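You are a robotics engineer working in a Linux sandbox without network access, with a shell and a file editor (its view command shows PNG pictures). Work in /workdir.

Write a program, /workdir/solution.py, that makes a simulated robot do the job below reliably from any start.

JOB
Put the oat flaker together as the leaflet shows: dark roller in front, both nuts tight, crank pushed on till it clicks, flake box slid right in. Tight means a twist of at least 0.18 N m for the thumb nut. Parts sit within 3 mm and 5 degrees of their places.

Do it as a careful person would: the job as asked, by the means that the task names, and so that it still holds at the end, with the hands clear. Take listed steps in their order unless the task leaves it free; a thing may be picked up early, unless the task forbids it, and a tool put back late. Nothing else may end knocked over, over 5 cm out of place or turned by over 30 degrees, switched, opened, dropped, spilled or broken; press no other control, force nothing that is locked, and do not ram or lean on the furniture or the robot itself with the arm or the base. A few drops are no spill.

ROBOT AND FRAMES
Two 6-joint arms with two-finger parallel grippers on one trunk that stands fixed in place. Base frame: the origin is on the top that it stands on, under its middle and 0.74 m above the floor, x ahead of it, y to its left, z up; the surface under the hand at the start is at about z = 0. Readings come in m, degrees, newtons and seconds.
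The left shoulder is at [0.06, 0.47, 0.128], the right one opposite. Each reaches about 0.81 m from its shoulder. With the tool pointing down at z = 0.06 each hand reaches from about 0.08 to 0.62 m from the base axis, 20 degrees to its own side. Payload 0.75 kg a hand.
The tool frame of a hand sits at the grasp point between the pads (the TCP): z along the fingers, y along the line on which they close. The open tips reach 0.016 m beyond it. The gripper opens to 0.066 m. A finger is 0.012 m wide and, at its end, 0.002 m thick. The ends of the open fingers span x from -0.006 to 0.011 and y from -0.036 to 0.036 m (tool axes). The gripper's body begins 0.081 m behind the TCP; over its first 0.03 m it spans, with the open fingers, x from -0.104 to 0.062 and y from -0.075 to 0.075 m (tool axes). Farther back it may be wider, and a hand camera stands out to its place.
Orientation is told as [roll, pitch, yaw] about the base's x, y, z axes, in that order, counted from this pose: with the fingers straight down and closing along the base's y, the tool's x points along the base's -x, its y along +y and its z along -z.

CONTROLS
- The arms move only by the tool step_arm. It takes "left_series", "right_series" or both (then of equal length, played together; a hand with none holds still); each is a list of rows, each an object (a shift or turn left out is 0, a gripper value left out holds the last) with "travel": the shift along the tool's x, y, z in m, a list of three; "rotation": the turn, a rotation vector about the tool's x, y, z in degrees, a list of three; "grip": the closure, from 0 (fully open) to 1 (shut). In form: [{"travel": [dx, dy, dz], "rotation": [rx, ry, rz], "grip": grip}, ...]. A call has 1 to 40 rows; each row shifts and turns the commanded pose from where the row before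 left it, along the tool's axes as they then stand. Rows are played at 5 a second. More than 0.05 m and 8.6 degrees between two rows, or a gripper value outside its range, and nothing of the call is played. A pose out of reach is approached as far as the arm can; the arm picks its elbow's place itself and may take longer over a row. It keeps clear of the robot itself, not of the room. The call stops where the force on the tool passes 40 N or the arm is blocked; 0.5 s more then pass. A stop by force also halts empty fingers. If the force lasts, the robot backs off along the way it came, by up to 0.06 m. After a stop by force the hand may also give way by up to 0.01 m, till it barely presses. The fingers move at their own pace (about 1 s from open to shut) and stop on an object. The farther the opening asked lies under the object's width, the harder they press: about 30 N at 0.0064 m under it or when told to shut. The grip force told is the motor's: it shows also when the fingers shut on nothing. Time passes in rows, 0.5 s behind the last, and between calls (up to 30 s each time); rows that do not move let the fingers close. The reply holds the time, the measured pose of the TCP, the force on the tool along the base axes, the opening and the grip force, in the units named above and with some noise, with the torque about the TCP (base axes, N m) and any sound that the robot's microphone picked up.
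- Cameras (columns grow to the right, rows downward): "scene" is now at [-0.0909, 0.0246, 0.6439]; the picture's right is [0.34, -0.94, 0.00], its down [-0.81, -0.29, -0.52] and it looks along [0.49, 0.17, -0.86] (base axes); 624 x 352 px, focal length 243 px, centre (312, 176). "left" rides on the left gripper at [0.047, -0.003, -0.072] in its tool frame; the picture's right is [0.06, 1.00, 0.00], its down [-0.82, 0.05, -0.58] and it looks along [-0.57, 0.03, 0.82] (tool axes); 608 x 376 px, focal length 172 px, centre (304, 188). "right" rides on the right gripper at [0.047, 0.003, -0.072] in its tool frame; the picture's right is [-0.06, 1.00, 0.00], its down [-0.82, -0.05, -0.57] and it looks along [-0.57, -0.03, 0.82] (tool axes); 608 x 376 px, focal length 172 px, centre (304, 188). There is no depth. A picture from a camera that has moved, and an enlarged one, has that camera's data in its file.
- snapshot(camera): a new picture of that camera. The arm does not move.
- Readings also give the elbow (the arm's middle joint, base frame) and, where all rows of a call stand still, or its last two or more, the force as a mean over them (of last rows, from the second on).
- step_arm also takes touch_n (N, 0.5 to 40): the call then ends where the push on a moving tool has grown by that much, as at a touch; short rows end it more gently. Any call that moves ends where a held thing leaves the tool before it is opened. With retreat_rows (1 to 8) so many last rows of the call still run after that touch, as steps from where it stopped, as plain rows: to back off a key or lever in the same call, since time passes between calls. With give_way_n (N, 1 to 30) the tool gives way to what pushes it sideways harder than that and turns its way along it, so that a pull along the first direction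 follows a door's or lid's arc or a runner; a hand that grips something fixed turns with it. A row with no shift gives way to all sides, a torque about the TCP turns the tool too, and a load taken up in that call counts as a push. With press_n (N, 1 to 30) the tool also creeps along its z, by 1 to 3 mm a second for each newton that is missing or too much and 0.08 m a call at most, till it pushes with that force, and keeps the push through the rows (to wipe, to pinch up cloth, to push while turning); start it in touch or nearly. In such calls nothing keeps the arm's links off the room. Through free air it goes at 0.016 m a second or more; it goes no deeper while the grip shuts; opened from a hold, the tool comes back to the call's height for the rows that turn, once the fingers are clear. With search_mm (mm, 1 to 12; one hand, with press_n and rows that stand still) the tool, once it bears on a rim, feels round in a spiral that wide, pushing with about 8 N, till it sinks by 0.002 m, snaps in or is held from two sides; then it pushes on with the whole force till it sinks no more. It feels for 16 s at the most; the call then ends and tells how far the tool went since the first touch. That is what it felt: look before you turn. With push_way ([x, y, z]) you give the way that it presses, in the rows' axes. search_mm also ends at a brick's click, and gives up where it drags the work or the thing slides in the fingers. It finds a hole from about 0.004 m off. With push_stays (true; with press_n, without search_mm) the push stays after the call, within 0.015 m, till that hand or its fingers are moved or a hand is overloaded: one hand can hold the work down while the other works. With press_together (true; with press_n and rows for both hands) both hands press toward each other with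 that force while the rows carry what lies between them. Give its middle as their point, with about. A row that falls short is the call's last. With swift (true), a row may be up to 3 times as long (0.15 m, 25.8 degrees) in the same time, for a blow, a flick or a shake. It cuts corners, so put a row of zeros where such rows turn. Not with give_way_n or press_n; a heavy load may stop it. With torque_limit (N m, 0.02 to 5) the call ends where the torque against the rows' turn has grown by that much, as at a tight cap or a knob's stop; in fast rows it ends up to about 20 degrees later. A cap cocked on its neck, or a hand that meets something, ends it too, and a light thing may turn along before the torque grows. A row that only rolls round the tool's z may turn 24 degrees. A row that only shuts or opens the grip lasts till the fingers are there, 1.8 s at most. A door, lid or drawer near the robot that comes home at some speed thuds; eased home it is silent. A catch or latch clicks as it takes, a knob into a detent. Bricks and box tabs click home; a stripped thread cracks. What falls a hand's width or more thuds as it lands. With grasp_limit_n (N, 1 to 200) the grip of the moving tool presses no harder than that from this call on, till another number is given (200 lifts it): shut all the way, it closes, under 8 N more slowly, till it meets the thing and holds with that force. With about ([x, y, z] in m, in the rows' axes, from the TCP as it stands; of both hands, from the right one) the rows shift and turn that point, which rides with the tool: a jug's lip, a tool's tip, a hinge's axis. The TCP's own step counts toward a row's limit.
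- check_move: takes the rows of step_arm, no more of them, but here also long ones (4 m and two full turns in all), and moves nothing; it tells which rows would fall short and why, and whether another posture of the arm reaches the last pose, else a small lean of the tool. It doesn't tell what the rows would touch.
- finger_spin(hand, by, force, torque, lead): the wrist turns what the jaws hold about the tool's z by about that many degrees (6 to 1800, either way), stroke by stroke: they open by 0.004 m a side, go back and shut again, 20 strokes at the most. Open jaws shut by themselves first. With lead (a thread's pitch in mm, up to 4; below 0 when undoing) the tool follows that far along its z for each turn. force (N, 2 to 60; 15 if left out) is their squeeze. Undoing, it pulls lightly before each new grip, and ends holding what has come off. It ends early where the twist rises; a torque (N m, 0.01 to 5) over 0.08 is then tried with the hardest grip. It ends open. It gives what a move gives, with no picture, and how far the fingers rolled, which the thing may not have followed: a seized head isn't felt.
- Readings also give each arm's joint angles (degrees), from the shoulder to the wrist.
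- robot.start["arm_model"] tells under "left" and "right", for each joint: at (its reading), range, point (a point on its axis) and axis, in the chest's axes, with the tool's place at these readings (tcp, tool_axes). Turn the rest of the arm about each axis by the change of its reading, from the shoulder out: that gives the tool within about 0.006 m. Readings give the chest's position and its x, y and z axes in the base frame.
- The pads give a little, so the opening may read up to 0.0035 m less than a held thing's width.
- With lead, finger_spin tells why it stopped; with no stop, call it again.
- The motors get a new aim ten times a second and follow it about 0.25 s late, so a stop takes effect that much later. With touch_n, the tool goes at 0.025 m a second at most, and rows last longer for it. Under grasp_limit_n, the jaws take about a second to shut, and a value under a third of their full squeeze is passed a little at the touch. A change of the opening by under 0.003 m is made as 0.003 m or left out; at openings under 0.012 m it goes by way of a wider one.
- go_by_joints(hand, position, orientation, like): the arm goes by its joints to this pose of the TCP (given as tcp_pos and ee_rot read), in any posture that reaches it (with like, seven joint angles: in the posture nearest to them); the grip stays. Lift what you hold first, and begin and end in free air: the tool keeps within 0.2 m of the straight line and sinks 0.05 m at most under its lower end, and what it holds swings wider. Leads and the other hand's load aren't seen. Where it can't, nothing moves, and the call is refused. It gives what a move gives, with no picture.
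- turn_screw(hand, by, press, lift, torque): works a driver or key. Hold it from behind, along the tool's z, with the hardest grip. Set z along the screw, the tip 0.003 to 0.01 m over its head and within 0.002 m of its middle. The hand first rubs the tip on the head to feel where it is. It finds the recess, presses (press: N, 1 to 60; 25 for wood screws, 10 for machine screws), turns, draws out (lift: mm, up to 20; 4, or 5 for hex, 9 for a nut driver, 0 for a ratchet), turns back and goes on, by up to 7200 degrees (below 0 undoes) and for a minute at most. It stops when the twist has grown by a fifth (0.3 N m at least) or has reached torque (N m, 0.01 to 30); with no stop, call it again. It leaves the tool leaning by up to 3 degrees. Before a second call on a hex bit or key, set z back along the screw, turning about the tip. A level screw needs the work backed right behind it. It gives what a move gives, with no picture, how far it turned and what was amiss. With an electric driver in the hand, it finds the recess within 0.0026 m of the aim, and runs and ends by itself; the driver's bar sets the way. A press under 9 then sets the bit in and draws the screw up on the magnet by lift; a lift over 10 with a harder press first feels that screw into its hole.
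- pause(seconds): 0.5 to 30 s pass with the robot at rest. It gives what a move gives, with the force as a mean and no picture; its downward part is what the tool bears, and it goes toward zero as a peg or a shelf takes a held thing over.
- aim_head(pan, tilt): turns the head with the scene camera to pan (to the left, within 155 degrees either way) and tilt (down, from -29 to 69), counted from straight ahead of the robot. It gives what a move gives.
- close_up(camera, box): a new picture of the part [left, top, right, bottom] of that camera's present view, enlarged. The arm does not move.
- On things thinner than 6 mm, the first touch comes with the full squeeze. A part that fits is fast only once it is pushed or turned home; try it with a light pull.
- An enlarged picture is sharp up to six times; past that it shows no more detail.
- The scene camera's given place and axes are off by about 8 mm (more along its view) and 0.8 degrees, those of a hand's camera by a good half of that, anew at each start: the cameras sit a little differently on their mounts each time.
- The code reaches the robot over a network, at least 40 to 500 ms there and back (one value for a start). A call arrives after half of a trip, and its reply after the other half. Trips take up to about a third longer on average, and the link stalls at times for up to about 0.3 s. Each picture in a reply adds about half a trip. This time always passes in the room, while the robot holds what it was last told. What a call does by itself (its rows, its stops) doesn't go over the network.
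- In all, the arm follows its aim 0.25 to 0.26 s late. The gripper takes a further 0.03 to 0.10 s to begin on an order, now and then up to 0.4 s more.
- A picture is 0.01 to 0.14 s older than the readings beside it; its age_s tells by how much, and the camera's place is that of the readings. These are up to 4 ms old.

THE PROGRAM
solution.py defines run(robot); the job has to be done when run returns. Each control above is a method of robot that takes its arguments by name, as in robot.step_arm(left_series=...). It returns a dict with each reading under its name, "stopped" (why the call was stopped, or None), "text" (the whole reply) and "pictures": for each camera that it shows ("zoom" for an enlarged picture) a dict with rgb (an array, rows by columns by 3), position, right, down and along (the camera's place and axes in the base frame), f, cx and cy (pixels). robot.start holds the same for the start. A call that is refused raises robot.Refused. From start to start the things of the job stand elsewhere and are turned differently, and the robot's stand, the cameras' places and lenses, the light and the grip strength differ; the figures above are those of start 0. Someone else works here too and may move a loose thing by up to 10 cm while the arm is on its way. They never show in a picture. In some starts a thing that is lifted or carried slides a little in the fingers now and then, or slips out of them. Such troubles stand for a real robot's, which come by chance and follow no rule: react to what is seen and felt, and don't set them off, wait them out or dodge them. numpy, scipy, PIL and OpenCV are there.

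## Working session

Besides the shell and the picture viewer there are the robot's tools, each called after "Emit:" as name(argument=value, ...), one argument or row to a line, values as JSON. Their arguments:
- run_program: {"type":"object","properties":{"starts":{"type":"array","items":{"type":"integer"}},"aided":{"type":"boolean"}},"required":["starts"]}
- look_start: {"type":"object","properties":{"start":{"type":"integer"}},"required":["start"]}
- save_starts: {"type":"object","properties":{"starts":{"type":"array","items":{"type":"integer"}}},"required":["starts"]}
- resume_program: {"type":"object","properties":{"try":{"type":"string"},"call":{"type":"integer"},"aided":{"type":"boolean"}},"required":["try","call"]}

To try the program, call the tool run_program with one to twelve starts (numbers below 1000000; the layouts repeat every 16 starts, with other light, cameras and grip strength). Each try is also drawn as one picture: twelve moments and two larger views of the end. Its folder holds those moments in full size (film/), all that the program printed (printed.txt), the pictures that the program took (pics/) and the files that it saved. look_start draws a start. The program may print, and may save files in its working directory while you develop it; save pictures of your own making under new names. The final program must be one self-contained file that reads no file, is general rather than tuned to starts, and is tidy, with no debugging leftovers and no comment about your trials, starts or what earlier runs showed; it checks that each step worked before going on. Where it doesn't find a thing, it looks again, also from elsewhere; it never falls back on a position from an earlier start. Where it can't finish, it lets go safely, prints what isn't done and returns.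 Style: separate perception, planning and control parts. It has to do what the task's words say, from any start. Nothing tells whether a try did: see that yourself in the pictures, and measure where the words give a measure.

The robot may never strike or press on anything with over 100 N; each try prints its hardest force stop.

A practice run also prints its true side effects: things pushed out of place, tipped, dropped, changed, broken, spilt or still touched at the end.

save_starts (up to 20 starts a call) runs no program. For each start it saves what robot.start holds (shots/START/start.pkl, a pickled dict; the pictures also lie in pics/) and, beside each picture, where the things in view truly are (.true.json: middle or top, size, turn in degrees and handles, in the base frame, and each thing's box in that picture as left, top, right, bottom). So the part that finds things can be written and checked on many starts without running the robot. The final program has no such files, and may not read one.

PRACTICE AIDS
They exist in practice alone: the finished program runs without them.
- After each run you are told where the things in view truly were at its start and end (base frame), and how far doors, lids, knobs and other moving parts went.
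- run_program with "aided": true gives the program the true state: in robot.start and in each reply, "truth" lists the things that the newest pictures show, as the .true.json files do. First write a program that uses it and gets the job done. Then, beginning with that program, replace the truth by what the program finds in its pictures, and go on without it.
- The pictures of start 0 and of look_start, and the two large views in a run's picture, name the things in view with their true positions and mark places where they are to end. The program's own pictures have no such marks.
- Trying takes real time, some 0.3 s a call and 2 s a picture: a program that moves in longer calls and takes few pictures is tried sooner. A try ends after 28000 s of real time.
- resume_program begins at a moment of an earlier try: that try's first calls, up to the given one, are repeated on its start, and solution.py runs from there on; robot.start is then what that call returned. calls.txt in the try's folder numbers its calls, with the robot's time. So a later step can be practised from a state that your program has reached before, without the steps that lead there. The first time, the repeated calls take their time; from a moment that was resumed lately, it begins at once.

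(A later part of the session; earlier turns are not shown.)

```bash
cd /workdir && ls -la . src runs tmp | head -120 && cat src/10_geometry.py src/20_shapes.py
```

```text
.:
total 140
drwxr-xr-x  8 agent agent  4096 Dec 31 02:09 .
drwxr-xr-x 22 root  root   4096 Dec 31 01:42 ..
-rw-r--r--  1 agent agent   825 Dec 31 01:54 an1.py
-rw-r--r--  1 agent agent  1216 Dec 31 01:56 an2.py
-rw-r--r--  1 agent agent   728 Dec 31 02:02 an3.py
-rw-r--r--  1 agent agent  3186 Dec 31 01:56 ba1.py
-rw-r--r--  1 agent agent  1202 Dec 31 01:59 dev.py
-rw-r--r--  1 agent agent  4019 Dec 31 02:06 dimfit.py
-rw-r--r--  1 agent agent   308 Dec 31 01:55 grid.py
-rw-r--r--  1 agent agent   595 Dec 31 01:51 mont.py
drwxr-xr-x  2 agent agent  4096 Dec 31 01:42 pics
drwxr-xr-x  7 agent agent  4096 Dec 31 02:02 runs
drwxr-xr-x 18 agent agent  4096 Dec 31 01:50 shots
-rw-r--r--  1 agent agent 22350 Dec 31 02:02 solution.py
drwxr-xr-x  2 agent agent  4096 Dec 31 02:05 src
drwxr-xr-x  3 agent agent  4096 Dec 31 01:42 start0
-rw-r--r--  1 agent agent   711 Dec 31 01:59 t1.py
-rw-r--r--  1 agent agent  3004 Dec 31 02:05 t2.py
-rw-r--r--  1 agent agent  2063 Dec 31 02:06 t3.py
-rw-r--r--  1 agent agent   428 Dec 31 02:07 t4.py
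-rw-r--r--  1 agent agent  1533 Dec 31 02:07 t5.py
-rw-r--r--  1 agent agent  3300 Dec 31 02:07 t6.py
-rw-r--r--  1 agent agent  1284 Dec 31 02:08 t7.py
-rw-r--r--  1 agent agent  2180 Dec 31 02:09 t8.py
-rw-r--r--  1 agent agent  1309 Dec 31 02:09 t9.py
drwxr-xr-x  2 agent agent  4096 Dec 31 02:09 tmp
-rw-r--r--  1 agent agent   416 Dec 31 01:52 util.py
-rw-r--r--  1 agent agent  1633 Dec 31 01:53 x_base.py
-rw-r--r--  1 agent agent  1849 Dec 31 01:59 x_rig.py
-rw-r--r--  1 agent agent  2542 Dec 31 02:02 x_run.py

runs:
total 28
drwxr-xr-x 7 agent agent 4096 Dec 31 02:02 .
drwxr-xr-x 8 agent agent 4096 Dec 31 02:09 ..
drwxr-xr-x 3 agent agent 4096 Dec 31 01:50 002_start1
drwxr-xr-x 4 agent agent 4096 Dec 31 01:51 003_start9
drwxr-xr-x 4 agent agent 4096 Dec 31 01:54 004_start9
drwxr-xr-x 4 agent agent 4096 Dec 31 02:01 005_start9
drwxr-xr-x 4 agent agent 4096 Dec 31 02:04 006_start9

src:
total 40
drwxr-xr-x 2 agent agent  4096 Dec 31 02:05 .
drwxr-xr-x 8 agent agent  4096 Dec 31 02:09 ..
-rw-r--r-- 1 agent agent  1922 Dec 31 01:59 10_geometry.py
-rw-r--r-- 1 agent agent  9184 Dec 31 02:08 20_shapes.py
-rw-r--r-- 1 agent agent 11638 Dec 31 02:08 30_vision.py
-rw-r--r-- 1 agent agent  3053 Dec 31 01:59 50_kinematics.py

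tmp:
total 417100
drwxr-xr-x 2 agent agent      4096 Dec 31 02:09 .
drwxr-xr-x 8 agent agent      4096 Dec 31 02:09 ..
-rw-r--r-- 1 agent agent   1287661 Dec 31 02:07 a.png
-rw-r--r-- 1 agent agent   2199945 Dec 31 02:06 b.png
-rw-r--r-- 1 agent agent   1819836 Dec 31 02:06 c.png
-rw-r--r-- 1 agent agent 220051658 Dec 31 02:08 d6.pkl
-rw-r--r-- 1 agent agent 194661214 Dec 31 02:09 d6b.pkl
-rw-r--r-- 1 agent agent    840994 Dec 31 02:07 left.png
-rw-r--r-- 1 agent agent   2718688 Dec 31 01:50 m0.png
-rw-r--r-- 1 agent agent   2734739 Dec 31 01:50 m1.png
-rw-r--r-- 1 agent agent    760448 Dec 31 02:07 right.png
import cv2
import numpy as np
from scipy.optimize import least_squares
from scipy.spatial.transform import Rotation

MM = 0.001
DEG = np.pi / 180
X, Y, Z = np.eye(3)
HANDS = ("left", "right")


class Trouble(Exception):
    """A step did not work out."""


# ======================================================================================
# Geometry: poses are 4 x 4 matrices, twists are (shift, rotation vector)
# ======================================================================================

def turn(vector):
    return Rotation.from_rotvec(vector).as_matrix()


def rotvec(matrix):
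    return Rotation.from_matrix(matrix[:3, :3]).as_rotvec()


def pose(place=(0, 0, 0), axes=None):
    T = np.eye(4)
    T[:3, 3] = place
    if axes is not None:
        T[:3, :3] = axes
    return T


def shift(x=0.0, y=0.0, z=0.0):
    """A pure shift, given in millimetres."""
    return pose(np.array([x, y, z], float) * MM)


def spin(axis, degrees):
    return pose(axes=turn(axis * degrees * DEG))


def inv(T):
    return pose(-T[:3, :3].T @ T[:3, 3], T[:3, :3].T)


def apply(T, points):
    return np.asarray(points) @ T[:3, :3].T + T[:3, 3]


def nudge(T, twist):
    """Shift T and turn it about its own origin, both along the outer frame's axes."""
    return pose(T[:3, 3] + twist[:3], turn(twist[3:]) @ T[:3, :3])


def gap(start, end):
    """The twist that nudges start into end."""
    return np.r_[end[:3, 3] - start[:3, 3], rotvec(end[:3, :3] @ start[:3, :3].T)]


def norm(vector):
    return float(np.linalg.norm(vector))


def unit(vector):
    return vector / np.maximum(np.linalg.norm(vector, axis=-1, keepdims=True), 1e-12)


def heading(T):
    """The direction of T's x axis seen from above, in degrees."""
    return np.arctan2(T[1, 0], T[0, 0]) / DEG


def spread(mm, degrees):
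    """Standard deviations of a twist."""
    return np.r_[np.ones(3) * mm * MM, np.ones(3) * degrees * DEG]


# ======================================================================================
# Shapes: every thing is a union of convex pieces; sizes are in millimetres
# ======================================================================================

class Piece:
    """The convex solid between two polygons that have equally many corners."""

    def __init__(self, low, high, stuff):
        low, high = np.array(low, float) * MM, np.array(high, float) * MM
        self.stuff = stuff
        self.corners = np.vstack([low, high])
        count = len(low)
        ahead = np.roll(np.arange(count), -1)
        sides = np.cross(high[ahead] - low, high - low[ahead])
        caps = [np.cross(ring[1] - ring[0], ring[2] - ring[1]) for ring in (low, high)]
        normals = unit(np.vstack([sides, unit(np.array(caps) / MM ** 2)]) / MM ** 2)
        anchors = np.vstack([low, low[:1], high[:1]])
        outward = np.sign(np.sum(normals * (anchors - self.corners.mean(0)), axis=1))
        self.normals = normals * outward[:, None]
        self.offsets = np.sum(self.normals * anchors, axis=1)
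        self.edges = []
        for i, j in enumerate(ahead):
            n = self.normals
            self.edges += [(low[i], low[j], n[i], n[count]), (high[i], high[j], n[i], n[count + 1]),
                           (low[j], high[j], n[i], n[j])]

    def holds(self, points):
        return np.all(points @ self.normals.T <= self.offsets, axis=-1)

    def hides(self, eye, points, margin):
        """Which points lie behind this piece, grown by margin, when seen from eye."""
        room = self.offsets + margin - self.normals @ eye
        rate = (points - eye) @ self.normals.T
        with np.errstate(divide="ignore", invalid="ignore"):
            cut = room / rate
        enter = np.where(rate < 0, cut, 0).max(1)
        leave = np.where(rate > 0, cut, 1).min(1)
        return enter < np.minimum(leave, 1)


def at_level(outline, axis, level):
    return np.insert(np.array(outline, float), axis, level, axis=1)


def prism(outline, axis, span, stuff, far_outline=None):
    far = outline if far_outline is None else far_outline
    return Piece(at_level(outline, axis, span[0]), at_level(far, axis, span[1]), stuff)


def oblong(a, b):
    return [(a[0], b[0]), (a[1], b[0]), (a[1], b[1]), (a[0], b[1])]


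def block(x, y, z, stuff):
    return prism(oblong(x, y), 2, z, stuff)


def circle(centre, radius, count=32):
    angles = np.arange(count) * 2 * np.pi / count
    return np.array(centre) + radius * np.c_[np.cos(angles), np.sin(angles)]


def rod(axis, centre, radius, span, stuff):
    return prism(circle(centre, radius, 32 if radius > 5 else 20), axis, span, stuff)


def rim(axis, centre, radius, level, facing, stuff):
    """The edge round a hole in a face whose normal points along facing (+1 or -1) times the axis."""
    ring = at_level(circle(centre, radius, 24), axis, level) * MM
    inward = unit(ring.mean(0) - ring)
    return [(ring[i - 1], ring[i], np.eye(3)[axis] * facing, inward[i], stuff) for i in range(len(ring))]


def opening(half_x, half_y, level, stuff):
    """The edge round an oblong opening in a top face."""
    ring = at_level(oblong((-half_x, half_x), (-half_y, half_y)), 2, level) * MM
    return [(ring[i - 1], ring[i], Z, unit(ring.mean(0) - (ring[i - 1] + ring[i]) / 2), stuff) for i in range(4)]


class Shape:
    """Pieces, and points along those of their edges that can show in a picture."""

    def __init__(self, pieces, rims=(), spacing=1.0):
        self.pieces = pieces
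        self.corners = np.vstack([piece.corners for piece in pieces])
        self.stuffs = sorted({piece.stuff for piece in pieces})
        edges = [edge + (piece.stuff,) for piece in pieces for edge in piece.edges]
        rows = []
        for index, (a, b, first, second, stuff) in enumerate(edges + list(rims)):
            count = max(1, round(norm(b - a) / (spacing * MM)))
            for part in (np.arange(count) + 0.5) / count:
                rows.append(np.r_[a + part * (b - a), unit(b - a), first, second,
                                  self.stuffs.index(stuff), index >= len(edges)])
        rows = np.array(rows)
        rows = rows[(rows[:, 13] > 0) | self._stands_out(rows[:, :3], rows[:, 3:6], rows[:, 6:9], rows[:, 9:12])]
        self.points, self.tangents, self.first, self.second = np.split(rows[:, :12], 4, axis=1)
        self.stuff = rows[:, 12].astype(int)
        self.sharp = np.sum(self.first * self.second, axis=1) < np.cos(30 * DEG)

    def _stands_out(self, points, tangents, first, second):
        """Edges that no other piece covers or carries on."""
        covered = np.zeros(len(points), bool)
        for own, other in ((first, second), (second, first)):
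            along = unit(np.cross(tangents, own))
            along *= -np.sign(np.sum(along * other, axis=1))[:, None]
            probe = points + 0.3 * MM * along + 0.1 * MM * own
            for piece in self.pieces:
                covered |= piece.holds(probe)
        return ~covered

    def hides(self, eye, points, margin):
        hidden = np.zeros(len(points), bool)
        for piece in self.pieces:
            hidden |= piece.hides(eye, points, margin)
        return hidden


PLATE_TOP, SLOT_FLOOR, WALL_TOP, BLOCK_TOP, STUD_TOP = 8, 94, 140, 152, 168
SLOT_X, WALL_Y, STUD_X = 18.6, 39, 76
AXLE_Z, SHAFT_END, LID, NUT_HEIGHT = SLOT_FLOOR + 4.5, 73, 4, 14


def make_body():
    """Origin on the table between the slots; x to the back, the crank's side is -y."""
    pieces = [block((-125, 89), (-70, 70), (0, PLATE_TOP), "wood")]
    for side in ((31, 47), (-47, -31)):
        outlines = [oblong((-90, 90), (PLATE_TOP, SLOT_FLOOR)),
                    [(-13, SLOT_FLOOR), (13, SLOT_FLOOR), (13, WALL_TOP - 8), (10, WALL_TOP),
                     (-10, WALL_TOP), (-13, WALL_TOP - 8)]]
        for end in (1, -1):
            outlines.append([(24.2 * end, SLOT_FLOOR), (90 * end, SLOT_FLOOR), (90 * end, WALL_TOP),
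                             (27.2 * end, WALL_TOP), (24.2 * end, WALL_TOP - 8)])
        pieces += [prism(outline, 1, side, "wood") for outline in outlines]
    pieces += [block((-90, -62), (-31, 31), (101, BLOCK_TOP), "wood"),
               block((62, 90), (-31, 31), (PLATE_TOP, BLOCK_TOP), "wood")]
    pieces += [rod(2, (x, 0), 3, (BLOCK_TOP, STUD_TOP), "steel") for x in (-STUD_X, STUD_X)]
    return Shape(pieces, spacing=2.0)


def make_roller(stuff, drives):
    """Origin in the middle of the drum, the shaft along y; the crank's end is -y."""
    pieces = [rod(1, (0, 0), 18, (-29, 29), stuff), rod(1, (0, 0), 4.5, (-SHAFT_END if drives else -56, 56), "steel")]
    return Shape(pieces + ([rod(1, (0, 0), 8.3, (-55.8, -50), "brass")] if drives else []))


def make_keeper():
    """Origin between the feet, the bar along x."""
    pieces = [block((-30, 30), (-8, 8), (37, 48), "white")]
    for x in (-SLOT_X, SLOT_X):
        leg = [(x - 5, 37), (x - 5, 3.5), (x - 3.8, 0), (x + 3.8, 0), (x + 5, 3.5), (x + 5, 37)]
        pieces.append(prism(leg, 1, (-8, 8), "white"))
    return Shape(pieces)


def make_hopper():
    """Origin under the middle of the lid, the holes along x."""
    mouth = oblong((-36, 36), (-28, 28))
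    pieces = [block((-90, 90), (-47, 47), (0, LID), "green"), prism(mouth, 2, (30, 56), "green"),
              prism(oblong((-14, 14), (-14, 14)), 2, (LID, 30), "green", mouth)]
    holes = [edge for x in (-STUD_X, STUD_X) for edge in rim(2, (x, 0), 3.45, LID, 1, "green")]
    return Shape(pieces, holes + opening(33, 25, 56, "green"), spacing=1.5)


def make_nut():
    """Origin in the middle of the lower face."""
    return Shape([rod(2, (0, 0), 12.5, (0, NUT_HEIGHT), "brass")], rim(2, (0, 0), 3.2, NUT_HEIGHT, 1, "brass"))


def make_crank():
    """Origin in the mouth of the socket, which faces +y; the arm runs along x."""
    return Shape([rod(1, (0, 0), 9.8, (-28, 0), "black"), block((0, 68.5), (-27.5, -22.5), (-6.7, 6.7), "black"),
                  rod(1, (62, 0), 10.1, (-77.5, -27.5), "red")])


def make_box():
    """Origin under the middle of the tray; the knob is at -x."""
    return Shape([block((-75, 75), (-29, 29), (0, 43.5), "wood"), block((-103, -75), (-8, 8), (16, 35), "red")],
                 opening(70.2, 24.2, 43.5, "wood"), spacing=1.5)


FINGER_TIP, PAD_X = 15.5, 4.0


def make_fingers(width, whole=True):
    """Both fingers in the tool's frame, or just their straight front parts."""
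    back = -48 if whole else -25
    tip, slope = np.array([-0.8, 9.0, 0.15, 1.75]), np.array([-0.347, 0.211, 0.093, 0.412])
    pieces = []
    for side in (1, -1):
        ends = [oblong(v[:2], side * (width / MM / 2 + v[2:])) for v in (tip + slope * (FINGER_TIP - back), tip)]
        pieces.append(prism(ends[0], 2, (back, FINGER_TIP), "black", ends[1]))
        if whole:
            pieces.append(block((-25, 28), side * (width / MM / 2 + np.array([6, 31])), (-81, -45), "black"))
    return Shape(pieces, spacing=20.0 if whole else 1.0)


BODY, KEEPER, HOPPER, NUT, CRANK, BOX = make_body(), make_keeper(), make_hopper(), make_nut(), make_crank(), make_box()
DARK_ROLLER, PALE_ROLLER = make_roller("black", True), make_roller("white", False)
```

```bash
cd /workdir && cat src/30_vision.py src/50_kinematics.py
```

```text
# ======================================================================================
# Perception: pictures, colours, and fitting shapes to what the pictures show
# ======================================================================================

HUES = {"wood": (-63, -26, 0.13), "brass": (-105, -64, 0.28), "red": (-24, 12, 0.38), "green": (-163, -115, 0.25)}


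class Picture:
    """A picture with its camera's pose; tint is the table top's colour in that camera."""

    def __init__(self, data, camera=None, tint=None):
        self.f, self.cx, self.cy = data["f"], data["cx"] - 0.5, data["cy"] - 0.5
        self.camera = camera
        if camera is None:
            axes = Rotation.from_matrix(np.c_[data["right"], data["down"], data["along"]]).as_matrix()
            self.camera = pose(data["position"], axes)
        self.rgb = np.asarray(data["rgb"], np.float32)
        self.height, self.width = self.rgb.shape[:2]
        self.smooth = cv2.GaussianBlur(self.rgb, (0, 0), 0.7)
        self.tone = np.log(self.smooth + 25)
        self.valid = np.ones((self.height, self.width), bool)
        self.tint = self.table_colour() if tint is None else tint

    def chroma(self):
        level = np.log(self.smooth + 8)
        return level[..., 0] - level[..., 1], level[..., 2] - level[..., 1], self.smooth[..., 1]

    def table_colour(self):
        red, blue, green = self.chroma()
        top = (red < -0.2) & (blue > -0.17) & (green > 50)
        return np.median([red[top], blue[top], green[top]], axis=1) if top.sum() > 500 else np.array([-0.37, 0, 110])

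    def mask(self, stuff):
        """The pixels that have this stuff's colour, with the table top as the measure of the light."""
        red, blue, green = self.chroma()
        red, blue, light = red - self.tint[0] - 0.35, blue - self.tint[1] + 0.025, green / self.tint[2]
        hue, depth = np.arctan2(blue, red) / DEG, np.hypot(red, blue)
        if stuff in HUES:
            low, high, least = HUES[stuff]
            return (hue > low) & (hue < high) & (depth > least) & (self.smooth.max(2) > 14)
        if stuff == "black":
            return (light < 0.25) | (light < 0.7) & (depth < 0.22)
        return (light > 0.75) & (depth < 0.17)

    def towards(self, point, radius, size):
        """What a camera at the same place would see that has a ball round point fill a square picture."""
        sight = point - self.camera[:3, 3]
        right = unit(np.cross(self.camera[:3, 1], sight))
        axes = np.c_[right, np.cross(unit(sight), right), unit(sight)]
        f = size / 2 * norm(sight) / radius
        grid = np.stack(np.meshgrid(*[(np.arange(size) + 0.5 - size / 2) / f] * 2) + (np.ones((size, size)),), axis=2)
        pixels = self.project(self.camera[:3, 3] + grid @ axes.T)
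        source = cv2.GaussianBlur(self.rgb, (0, 0), 0.35 * self.f / f) if self.f > 1.5 * f else self.rgb
        view = Picture(dict(rgb=sample(source, pixels), f=f, cx=size / 2, cy=size / 2),
                       pose(self.camera[:3, 3], axes), self.tint)
        view.valid = self.shows(pixels)
        return view

    def project(self, points):
        local = apply(inv(self.camera), points)
        depth = np.maximum(local[..., 2:], 1e-3)
        return local[..., :2] / depth * self.f + (self.cx, self.cy)

    def rays(self, pixels):
        flat = (np.asarray(pixels, float) - (self.cx, self.cy)) / self.f
        return np.insert(flat, 2, 1.0, axis=-1) @ self.camera[:3, :3].T

    def on_level(self, pixels, z):
        rays, eye = self.rays(pixels), self.camera[:3, 3]
        return eye + rays * (z - eye[2]) / np.minimum(rays[..., 2:], -1e-3)

    def shows(self, pixels, border=0):
        return np.all((pixels > border) & (pixels < np.array([self.width, self.height]) - 1 - border), axis=-1)

    def outline(self, shape, T, stuff=None, grow=0):
        """The mask of the pixels that the shape covers."""
        mask = np.zeros((self.height, self.width), np.uint8)
        for piece in shape.pieces:
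            if stuff is None or piece.stuff == stuff:
                corners = apply(T, piece.corners)
                if np.max((corners - self.camera[:3, 3]) @ self.camera[:3, 2]) < 0:
                    continue
                pixels = np.clip(self.project(corners), -2e4, 2e4)
                cv2.fillConvexPoly(mask, cv2.convexHull(np.round(pixels * 8).astype(np.int32)), 1, shift=3)
        return cv2.dilate(mask, np.ones((2 * grow + 1,) * 2, np.uint8)) if grow else mask


def sample(image, pixels):
    pixels = pixels.astype(np.float32)
    return cv2.remap(image, pixels[..., 0], pixels[..., 1], cv2.INTER_LINEAR, borderMode=cv2.BORDER_REPLICATE)


def visible_edges(picture, shape, T, screens, most=500):
    """Indices of the shape's edge points that the picture shows; screens are (shape, pose, margin)."""
    eye = apply(inv(T), picture.camera[:3, 3])
    sight = unit(eye - shape.points)
    a, b = np.sum(sight * shape.first, axis=1), np.sum(sight * shape.second, axis=1)
    chosen = np.where(shape.sharp, np.maximum(a, b) > 0.05, a * b < 0)
    chosen &= np.abs(np.sum(sight * shape.tangents, axis=1)) < 0.97
    local = apply(inv(picture.camera) @ T, shape.points)
    pixels = picture.project(apply(T, shape.points))
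    index = np.flatnonzero(chosen & picture.shows(pixels, 3) & (local[:, 2] > 0.02))
    if len(index) > 2 * most:
        index = index[np.linspace(0, len(index) - 1, 2 * most).astype(int)]
    index = index[~shape.hides(eye, shape.points[index] + MM * sight[index], -0.05 * MM)]
    for other, place, margin in screens:
        into = inv(place) @ T
        lifted = shape.points[index] + (MM + max(margin, 0)) * sight[index]
        index = index[~other.hides(apply(into, eye), apply(into, lifted), margin)]
    return index


class Trace:
    """The colour steps that lie across a shape's edges in one picture."""

    def __init__(self, picture, shape, T, screens, reach):
        self.picture = picture
        index = visible_edges(picture, shape, T, screens)
        self.points = shape.points[index]
        self.count = len(index)
        if not self.count:
            return
        self.pixels = picture.project(apply(T, self.points))
        along = unit(picture.project(apply(T, self.points + 1e-4 * shape.tangents[index])) - self.pixels)
        self.across = np.c_[-along[:, 1], along[:, 0]]
        offsets = np.arange(-reach - 2, reach + 3)
        line = self.pixels[:, None] + offsets[None, :, None] * self.across[:, None]
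        tone = sum(sample(picture.tone, line + k * along[:, None]) for k in (-2, -1, 0, 1, 2)) / 5
        step = np.linalg.norm(tone[:, 2:] - tone[:, :-2], axis=2)
        before, here, after = step[:, :-2], step[:, 1:-1], step[:, 2:]
        peak = (here >= before) & (here > after) & (here > 0.04) & picture.shows(line[:, 2:-2])
        self.offsets = offsets[2:-2] + 0.5 * (after - before) / np.maximum(2 * here - before - after, 1e-6)
        self.strength = np.where(peak, here / (here + 0.15), 0)

    def match(self, T, width):
        """Per edge point: how far off the likeliest step lies, its weight, and the rate per twist of T."""
        camera, world = self.picture.camera, apply(T, self.points)
        moved = np.sum((self.picture.project(world) - self.pixels) * self.across, axis=1)
        miss = self.offsets - moved[:, None]
        weight = self.strength * np.exp(-0.5 * (miss / width) ** 2)
        best = np.arange(self.count), weight.argmax(1)
        local = apply(inv(camera), world)
        pull = np.c_[self.across, -np.sum(self.across * local[:, :2], axis=1) / local[:, 2]]
        pull = (pull * self.picture.f / local[:, 2:]) @ camera[:3, :3].T
        return miss[best], weight[best], np.c_[pull, np.cross(world - T[:3, 3], pull)]


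class Fit:
    """A fitted pose, what the pictures alone tell of it, and the share of its edges that were found."""

    def __init__(self, T, information, support, count):
        self.pose, self.information, self.support, self.count = T, information, support, count


def fit_shape(pictures, shape, guess, doubt, screens=(), widths=(6, 3, 1.5, 1.0), start=None):
    """Move the shape from guess, which is trusted to within doubt, until its edges lie on the pictures'."""
    T = guess if start is None else start
    prior = np.diag(1 / doubt ** 2) if doubt.ndim == 1 else np.linalg.inv(doubt)
    information, found, count = np.zeros((6, 6)), 0, 0
    for width in widths:
        traces = [Trace(picture, shape, T, screens, int(2.5 * width + 2)) for picture in pictures]
        traces = [trace for trace in traces if trace.count]
        for _ in range(5):
            information, push, found, count = np.zeros((6, 6)), np.zeros(6), 0, 0
            for trace in traces:
                miss, weight, rate = trace.match(T, width)
                found += np.sum((weight > 0) & (np.abs(miss) < 1.5))
                count += trace.count
                weight = weight * min(1.0, 60 / trace.count) / width ** 2
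                information += rate.T @ (rate * weight[:, None])
                push += rate.T @ (weight * miss)
            T = nudge(T, np.linalg.solve(information + prior, push + prior @ gap(T, guess)))
    return Fit(T, information, found / max(count, 1), count)


def match_outline(view, shape, poses, screens, slack):
    """Slide the shape's coloured outline, in each of the poses, up to slack pixels over the view.

    Gives (score, pose, pixel shift) for each pose, the best first. A score of 1 means that all of the outline
    has the right colour and nothing round it has."""
    clear = view.valid.copy()
    for other, place, _ in screens:
        clear &= view.outline(other, place, grow=1) == 0
    stuffs = [stuff for stuff in shape.stuffs if stuff != "steel"]
    votes = {stuff: np.pad((view.mask(stuff) & clear).astype(np.float32), slack) for stuff in stuffs}
    unseen = np.pad((~clear).astype(np.float32), slack, constant_values=1)
    results = []
    for T in poses:
        whole = view.outline(shape, T)
        total, shares = 0, 0
        for stuff in stuffs:
            inner = view.outline(shape, T, stuff)
            ring = cv2.dilate(inner, np.ones((9, 9), np.uint8)) & ~whole
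            if inner.sum() < 8:
                continue
            weights = (inner / inner.sum() - ring / max(ring.sum(), 1)).astype(np.float32)
            hidden = cv2.matchTemplate(unseen, (inner / inner.sum()).astype(np.float32), cv2.TM_CCORR)
            share = np.sqrt(inner.sum())
            total += share * cv2.matchTemplate(votes[stuff], weights, cv2.TM_CCORR) / np.sqrt(np.maximum(1 - hidden, 0.2))
            shares += share
        if shares:
            _, score, _, where = cv2.minMaxLoc(total / shares)
            results.append((score, T, np.array(where) - slack))
    return sorted(results, key=lambda result: -result[0])


def swing(view, pixels):
    """The turn about the camera that moves the middle of the view by so many pixels."""
    return view.camera @ pose(axes=turn(np.array([-pixels[1], pixels[0], 0]) / view.f)) @ inv(view.camera)


def catch_body(picture, guess, screens):
    """The body's pose in a picture whose camera may be turned by several degrees from where it is read."""
    view = picture.towards(apply(guess, [0, 0, 0.08]), 0.2, 120)
    rolls = [view.camera @ spin(Z, roll) @ inv(view.camera) @ guess for roll in range(-9, 10, 3)]
    fits = []
    for _, T, pixels in match_outline(view, BODY, rolls, screens, 18)[:3]:
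        fits.append(fit_shape([picture], BODY, swing(view, pixels) @ T, spread(15, 5), screens, (8, 6, 4, 3, 2, 1.5, 1, 1)))
    return max(fits, key=lambda fit: fit.support)

# ======================================================================================
# Planning: the arm's kinematics
# ======================================================================================

DOWN = np.diag([-1.0, 1.0, -1.0])


def tool_pose(reading, side):
    axes = Rotation.from_euler("xyz", reading[side + "_ee_rot"], degrees=True).as_matrix() @ DOWN
    return pose(reading[side + "_tcp_pos"], axes)


def pointing_down(place, yaw):
    return pose(place, turn(Z * yaw * DEG) @ DOWN)


class Linkage:
    """Waist, shoulder, elbow and a three-axis wrist, as the robot's arm model describes them."""

    def __init__(self, start, side):
        model = start["arm_model"][side]
        points = np.array(model["point"])
        self.shoulder = points[1] + np.round(start["chest position"], 3)
        self.sense = np.sign(model["axis"][0][2])
        self.upper, self.fore = norm(points[3] - points[1]), norm(points[5] - points[3])
        self.hand = norm(np.array(model["tcp"]) - points[5])
        out = turn(Z * self.sense * model["at"][0] * DEG) @ X
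        self.crook = np.arctan2((points[3] - points[1]) @ out, points[3, 2] - points[1, 2]) - model["at"][1] * DEG
        self.limits = np.delete(model["range"], 2, axis=0) * DEG

    def frames(self, q):
        """The frames after each joint, then the tool's."""
        axes = (Z * self.sense, Y, Y, Z * self.sense, Y, Z * self.sense)
        upper = self.upper * np.array([np.sin(self.crook), 0, np.cos(self.crook)])
        links = (self.shoulder, 0 * Z, upper, self.fore * Z, 0 * Z, 0 * Z)
        frames, T = [], np.eye(4)
        for link, rotation in zip(links, turn(np.array(axes) * np.asarray(q)[:, None])):
            T = T @ pose(link, rotation)
            frames.append(T)
        return frames + [T @ pose(self.hand * Z)]

    def forward(self, q):
        return self.frames(q)[-1]

    def jacobian(self, q):
        frames = self.frames(q)
        axes = [T[:3, :3] @ axis for T, axis in zip(frames, (Z * self.sense, Y, Y, Z * self.sense, Y, Z * self.sense))]
        return np.array([np.r_[np.cross(a, frames[-1][:3, 3] - T[:3, 3]), a] for a, T in zip(axes, frames)]).T

    def inverse(self, T):
        """Joint angles with the elbow up, or None out of reach."""
        wrist = T[:3, 3] - self.hand * T[:3, 2] - self.shoulder
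        bend = (wrist @ wrist - self.upper ** 2 - self.fore ** 2) / (2 * self.upper * self.fore)
        if abs(bend) > 1:
            return None
        bend, waist = np.arccos(bend), np.arctan2(wrist[1], wrist[0])
        lean = np.arctan2(np.hypot(*wrist[:2]), wrist[2]) - np.arctan2(
            self.fore * np.sin(bend), self.upper + self.fore * np.cos(bend))
        rest = (turn(Z * waist) @ turn(Y * (lean + bend))).T @ T[:3, :3]
        roll, spin_ = np.arctan2(rest[1, 2], rest[0, 2]), np.arctan2(rest[2, 1], -rest[2, 0])
        return np.array([waist * self.sense, lean - self.crook, bend + self.crook, roll * self.sense,
                         np.arccos(np.clip(rest[2, 2], -1, 1)), spin_ * self.sense])
```

```bash
cd /workdir && cat dev.py x_rig.py x_run.py t6.py t9.py mont.py
```

```text
import glob, json, pickle, sys
for _f in sorted(glob.glob('/workdir/src/*.py')):
    exec(compile(open(_f).read(),_f,'exec'))
np.set_printoptions(precision=4,suppress=True,linewidth=170)
def rawpic(path):
    d=json.load(open(path[:-4]+'.json')); d['rgb']=cv2.imread(path)[:,:,::-1].copy(); return d
def loadpic(path,**k): return Picture(rawpic(path),**k)
def draw(pic,items,scale=2,screens=()):
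    im=cv2.resize(pic.rgb[:,:,::-1].astype(np.uint8),None,fx=scale,fy=scale,interpolation=cv2.INTER_CUBIC)
    cols=[(0,0,255),(255,0,255),(0,255,255),(255,128,0),(0,255,0)]
    for k,(sh,T) in enumerate(items):
        idx=visible_edges(pic,sh,T,screens,most=3000)
        for u,v in (pic.project(apply(T,sh.points[idx]))+0.5)*scale-0.5:
            cv2.circle(im,(int(round(u*16)),int(round(v*16))),12,cols[k%5],-1,cv2.LINE_AA,4)
    return im
def mont(ims,nc,out):
    h=max(i.shape[0] for i in ims); w=max(i.shape[1] for i in ims); nr=(len(ims)+nc-1)//nc
    M=np.zeros((nr*h,nc*w,3),np.uint8)
    for k,i in enumerate(ims): M[k//nc*h:k//nc*h+i.shape[0],k%nc*w:k%nc*w+i.shape[1]]=i
    cv2.imwrite(out,M)
def fmt(tw): return '[%6.1f %6.1f %6.1f | %5.2f %5.2f %5.2f]'%tuple(np.r_[tw[:3]/MM,tw[3:]/DEG])

import pickle
np.set_printoptions(precision=4,suppress=True,linewidth=170)
def fmt(tw): return '[%6.1f %6.1f %6.1f | %5.2f %5.2f %5.2f]'%tuple(np.r_[tw[:3]/MM,tw[3:]/DEG])
class XR:
    def __init__(s,robot):
        s.r=robot; s.last=robot.start; s.log=[('start',{},dict(robot.start),None)]
        s.kin={h:Linkage(robot.start,h) for h in HANDS}
        s.cmd={h:tool_pose(robot.start,h) for h in HANDS}
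    def call(s,name,**k):
        r=getattr(s.r,name)(**k)
        if 'left_tcp_pos' in r: s.last=r
        s.log.append((name,k,dict(r),dict(s.cmd)))
        for l in r['text'].split('\n'):
            if 'reach' in l or 'heard' in l or 'sound' in l: print('   !!',l)
        if r['stopped']: print('   stopped',r['stopped'])
        return r
    def play(s,h,Ts,grip=None,**k):
        rows=[]
        for T in Ts:
            D=inv(s.cmd[h])@T; n=int(max(1,np.ceil(norm(D[:3,3])/0.035),np.ceil(norm(rotvec(D))/DEG/8)))
            T0=s.cmd[h]; g=gap(T0,T)
            for i in range(1,n+1):
                Ti=nudge(T0,g*i/n); D=inv(s.cmd[h])@Ti; s.cmd[h]=Ti
                rows.append({'travel':D[:3,3].tolist(),'rotation':(rotvec(D)/DEG).tolist()})
        if grip is not None: rows[0]['grip']=grip
        return s.call('step_arm',**{h+'_series':rows},**k)
    def go(s,h,T,**k):
        r=s.play(h,[T,T],**k); print(h,T[:3,3],fmt(gap(T,tool_pose(r,h))),r[h+'_contact_force']); return r
    def shot(s,h,box=None):
        return s.call('snapshot',camera=h) if box is None else s.call('close_up',camera=h,box=[int(b) for b in box])
    def zoom_at(s,h,P,half):
        p=Picture(s.shot(h)['pictures'][h]); u,v=p.project(np.array(P)); hh=half*p.height/p.width
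        u=np.clip(u,half,p.width-half); v=np.clip(v,hh,p.height-hh)
        return s.shot(h,[u-half,v-hh,u+half,v+hh])
    def save(s): pickle.dump(s.log,open('log.pkl','wb'))
def lean(place,yaw,about_y=0,about_x=0):
    return pointing_down(place,yaw)@spin(Y,about_y)@spin(X,about_x)
def run(robot):
    x=XR(robot)
    h='right'
    # fingers
    x.go(h,lean([0.2,-0.25,0.2],0))
    x.shot(h); x.zoom_at('scene',[0.2,-0.25,0.25],100)
    x.play(h,[x.cmd[h]],grip=0.5); print(x.last['right_width']); x.shot(h)
    x.play(h,[x.cmd[h]],grip=0.8); print(x.last['right_width']); x.shot(h)
    x.play(h,[x.cmd[h]],grip=1.0); print(x.last['right_width']); x.shot(h)
    x.play(h,[x.cmd[h]],grip=0.0); print(x.last['right_width'])
    x.go(h,lean([0.2,-0.25,0.2],-45,-45)); x.shot(h); x.zoom_at('scene',x.cmd[h][:3,3]-0.06*x.cmd[h][:3,2],100)
    x.go(h,lean([0.2,-0.25,0.2],45,0,-40)); x.shot(h); x.zoom_at('scene',x.cmd[h][:3,3]-0.06*x.cmd[h][:3,2],100)
    # crank, nuts, keeper, hopper
    x.go(h,lean([0.12,-0.22,0.15],90))
    x.go(h,lean([0.092,-0.21,0.07],90)); x.zoom_at(h,[0.092,-0.227,0.01],130)
    x.go(h,lean([0.12,-0.19,0.12],0));
    x.go(h,lean([0.09,-0.2,0.07],-60,20)); x.zoom_at(h,[0.092,-0.227,0.01],130)
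    x.go(h,lean([0.12,-0.21,0.12],0));
    x.go(h,lean([0.25,-0.21,0.05],0)); x.zoom_at(h,[0.225,-0.212,0.01],80); x.zoom_at(h,[0.296,-0.139,0.024],100)
    x.go(h,lean([0.3,-0.2,0.09],70)); x.zoom_at(h,[0.296,-0.139,0.024],80)
    x.go(h,lean([0.42,-0.2,0.16],0)); x.shot(h)
    x.go(h,lean([0.45,-0.16,0.14],90)); x.shot(h)
    x.go(h,lean([0.3,-0.2,0.27],90)); x.shot(h)
    for p,yaw,a,b in [([0.265,-0.02,0.22],90,0,0),([0.265,-0.02,0.22],90,-20,0),([0.265,-0.044,0.22],45,0,0),([0.29,-0.044,0.22],0,0,0),([0.2,-0.044,0.22],0,0,0),([0.29,-0.044,0.22],-45,0,0),([0.265,-0.07,0.22],-75,0,0),([0.265,-0.07,0.25],-20,0,20),([0.265,-0.07,0.25],40,15,-20),([0.34,-0.3,0.25],90,0,0),([0.15,-0.25,0.1],90,0,0)]:
        x.go(h,lean(p,yaw,a,b)); x.shot(h)
    x.go(h,lean([0.3,-0.4,0.29],0))
    h='left'
    x.go(h,lean([0.3,0.33,0.2],0)); x.shot(h)
    x.go(h,lean([0.36,0.316,0.11],0)); x.shot(h)
    x.go(h,lean([0.335,0.28,0.11],-80)); x.shot(h)
    x.go(h,lean([0.25,0.1,0.12],-80)); x.shot(h)
    x.go(h,lean([0.26,0.13,0.09],0)); x.shot(h);x.zoom_at(h,[0.216,0.128,0.026],130)
    x.go(h,lean([0.25,0.15,0.26],-90)); x.shot(h)
    for p,yaw,a,b in [([0.265,-0.02,0.22],-90,-15,0),([0.265,-0.06,0.22],-90,-25,0),([0.265,0.0,0.22],-45,-10,0),([0.29,0.02,0.22],0,0,0),([0.2,0.02,0.22],0,0,0),([0.25,0.02,0.22],45,0,0)]:
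        x.go(h,lean(p,yaw,a,b)); x.shot(h)
    x.go(h,lean([0.3,0.4,0.29],0))
    x.zoom_at('scene',[0.265,-0.044,0.08],100)
    x.zoom_at('scene',[0.0,0,0.0],100)
    x.save()
from dimfit import *
MOUNT={'left':pose(np.array([47.4,-2.9,-71.6])*MM,turn(np.array([-28.07,-26.46,83.60])*DEG)),'right':pose(np.array([47.4,2.9,-71.6])*MM,turn(np.array([-26.85,-28.54,90.19])*DEG))}
def m_f(w=66,x0=1.5,x1=11.5,y0=.5,y1=2.5,X0=-10,X1=20,Y0=4.5,Y1=17):
    return [prism(oblong((X0,X1),(s*(w/2+Y0),s*(w/2+Y1))),2,(-25,16),'black',oblong((x0,x1),(s*(w/2+y0),s*(w/2+y1)))) for s in (1,-1)],[]
def strip(sh):
    k=sh.points[:,2]>-0.0245
    for a in ('points','tangents','first','second','stuff','sharp'): setattr(sh,a,getattr(sh,a)[k])
    return sh
def coarse(p,sh):
    dark=(p.rgb.max(2)<45).astype(np.float32)-0.5; best=None
    for dz in (-9,-6,-3,0,3,6,9):
        T=pose(p.camera[:3,2]*dz*MM); m=p.outline(sh,T).astype(np.float32); t=(cv2.dilate(m,np.ones((15,15)))*-1+2*m)[125:200,190:420]
        r=cv2.matchTemplate(dark[100:225,160:450],t,cv2.TM_CCORR); _,v,_,l=cv2.minMaxLoc(r); v/=abs(t).sum()
        if best is None or v>best[0]: best=(v,nudge(T,np.r_[p.camera[:3,:2]@(np.array(l)-(30,25))*0.095/p.f,0,0,0]))
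    return best[1]
P=dict(x0=1.5,x1=11.5,y0=.5,y1=2.5,X0=-10,X1=20,Y0=4.5,Y1=17)
pics=[]
for i in range(16):
    s=pickle.load(open(f'shots/{i}/start.pkl','rb'))
    for h in HANDS: pics.append((Picture(s['pictures'][h],MOUNT[h]),66,len(pics)))
for f,w in (('006_right',32.9),('008_right',13),('024_zoom',65.5),('029_zoom',65.5),('036_zoom',65.5),('040_zoom',65.5)): pics.append((loadpic('runs/006_start9/pics/'+f+'.png',camera=MOUNT['right']),w,19))
Ts=[coarse(p,strip(Shape(*m_f()))) for p,w,k in pics[:32]]
free=['x0','y0','y1','X0','X1','Y0','Y1']
for width in (4,3,2,1.5,1,1,1):
    n=len(free); H=np.zeros((n+6*32,)*2); g=np.zeros(len(H))
    for p,w,k in pics:
        pr=m_f(w,**P); sh=strip(Shape(*pr)); A,B=edges_of(pr); D=B-A
        idx=visible_edges(p,sh,Ts[k],[]); tr=Trace(p,sh,Ts[k],[],int(2.5*width+2)); miss,wt,rate=tr.match(Ts[k],width)
        t=np.clip(((sh.points[idx,None]-A)*D).sum(2)/(D*D).sum(1),0,1); d=np.linalg.norm(A+t[...,None]*D-sh.points[idx,None],axis=2); ei=d.argmin(1); fr=t[np.arange(len(ei)),ei]
        eye=p.camera[:3,3]; s_=eye-sh.points[idx]; wt=wt*((s_*sh.first[idx]).sum(1)*(s_*sh.second[idx]).sum(1)<0)
        J=np.zeros((len(idx),len(H))); J[:,n+6*k:n+6*k+6]=rate
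        for j,name in enumerate(free):
            A2,B2=edges_of(m_f(w,**{**P,name:P[name]+.01})); J[:,j]=((A2[ei]+fr[:,None]*(B2-A2)[ei]-sh.points[idx])/.01*rate[:,:3]).sum(1)
        H+=J.T@(J*wt[:,None]); g+=J.T@(wt*miss)
    pw=np.r_[np.ones(n)*.3,np.tile(1/spread(3,.3)**2,32)]; H+=np.diag(pw); g+=pw*np.r_[np.zeros(n),np.concatenate([gap(T,np.eye(4)) for T in Ts])]
    x=np.linalg.solve(H,g)
    for j,name in enumerate(free): P[name]+=x[j]
    Ts=[nudge(T,x[n+6*k:n+6*k+6]) for k,T in enumerate(Ts)]
print({k:round(float(v),2) for k,v in P.items()})
G=np.array([gap(np.eye(4),T) for T in Ts]); print(fmt(G.mean(0)),fmt(G.std(0)),fmt(abs(G).max(0)),fmt(G[19]))
def m_big(w): return Shape([q for s in (1,-1) for q in (prism(oblong((-18,25),(s*(w/2+6.5),s*(w/2+26))),2,(-48,16),'black',oblong((1.5,11.5),(s*(w/2+.5),s*(w/2+2.5)))),block((-22,30),(s*(w/2+6),s*(w/2+31)),(-81,-45),'black'))])
mont([draw(pics[k][0],[(strip(Shape(*m_f(pics[k][1],**P))),Ts[pics[k][2]]),(m_big(pics[k][1]),Ts[pics[k][2]])],1) for k in (4,32,33,35)],2,'tmp/a.png')
from dev import *
data,mounts=pickle.load(open('tmp/d6b.pkl','rb'))
s=pickle.load(open('shots/9/start.pkl','rb'))
def model(k,q,x,use):
    p=dict(zip(['j','base','tool','g'],np.split(x,[6,12,18])))
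    fr=k.frames(q); J=k.jacobian(q)
    # gravity torque shapes
    tau=np.zeros(6)
    for m,P,n in ((0.8,(fr[1][:3,3]+fr[2][:3,3])/2,2),(0.7,(fr[2][:3,3]+fr[4][:3,3])/2,3),(1.0,fr[4][:3,3]+0.08*fr[6][:3,2],6)):
        for j in range(n): tau[j]+=J[3:,j]@np.cross(P-fr[j][:3,3],-Z*9.8*m)
    T=k.forward(q+p['j']*DEG*('j' in use)+p['g']*tau*DEG*('g' in use))
    if 't' in use: T=T@nudge(np.eye(4),p['tool']*spread(1,1))
    if 'b' in use: T=pose(k.shoulder)@nudge(np.eye(4),p['base']*spread(1,1))@pose(-k.shoulder)@T
    if 'w' in use: T=nudge(np.eye(4),p['base']*spread(1,1)*[1,1,1,0,0,1])@T
    return T
for h in HANDS:
    k=Linkage(s,h); D=[d for d in data if d['h']==h]; Q=[k.inverse(d['Tr']) for d in D]
    for use in ('jw','jwt','jwg','jbtg'):
        f=lambda x:np.r_[np.concatenate([gap(model(k,q,x,use),d['Tt'])/spread(1,.3) for q,d in zip(Q,D)]),x/5]
        r=least_squares(f,np.zeros(24),loss='soft_l1'); R=r.fun[:-24].reshape(-1,6)*spread(1,.3)
        print(h,use,fmt(R.std(0)),r.x.round(1))
    for d,e in zip(D,R): print('  ',fmt(e),((k.inverse(d['Tr'])-k.inverse(d['cmd']))/DEG).round(1))
import sys, cv2, numpy as np
# usage: mont.py out ncols scale files...
out=sys.argv[1]; nc=int(sys.argv[2]); sc=float(sys.argv[3])
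ims=[]
for f in sys.argv[4:]:
    im=cv2.imread(f)
    im=cv2.resize(im,None,fx=sc,fy=sc,interpolation=cv2.INTER_CUBIC if sc>1 else cv2.INTER_AREA)
    cv2.putText(im,f.split('/')[-1][:-4],(3,12),0,0.4,(0,255,255),1)
    ims.append(im)
h=max(i.shape[0] for i in ims); w=max(i.shape[1] for i in ims)
nr=(len(ims)+nc-1)//nc
M=np.zeros((nr*h,nc*w,3),np.uint8)
for k,i in enumerate(ims):
    M[k//nc*h:k//nc*h+i.shape[0],k%nc*w:k%nc*w+i.shape[1]]=i
cv2.imwrite(out,M)
```

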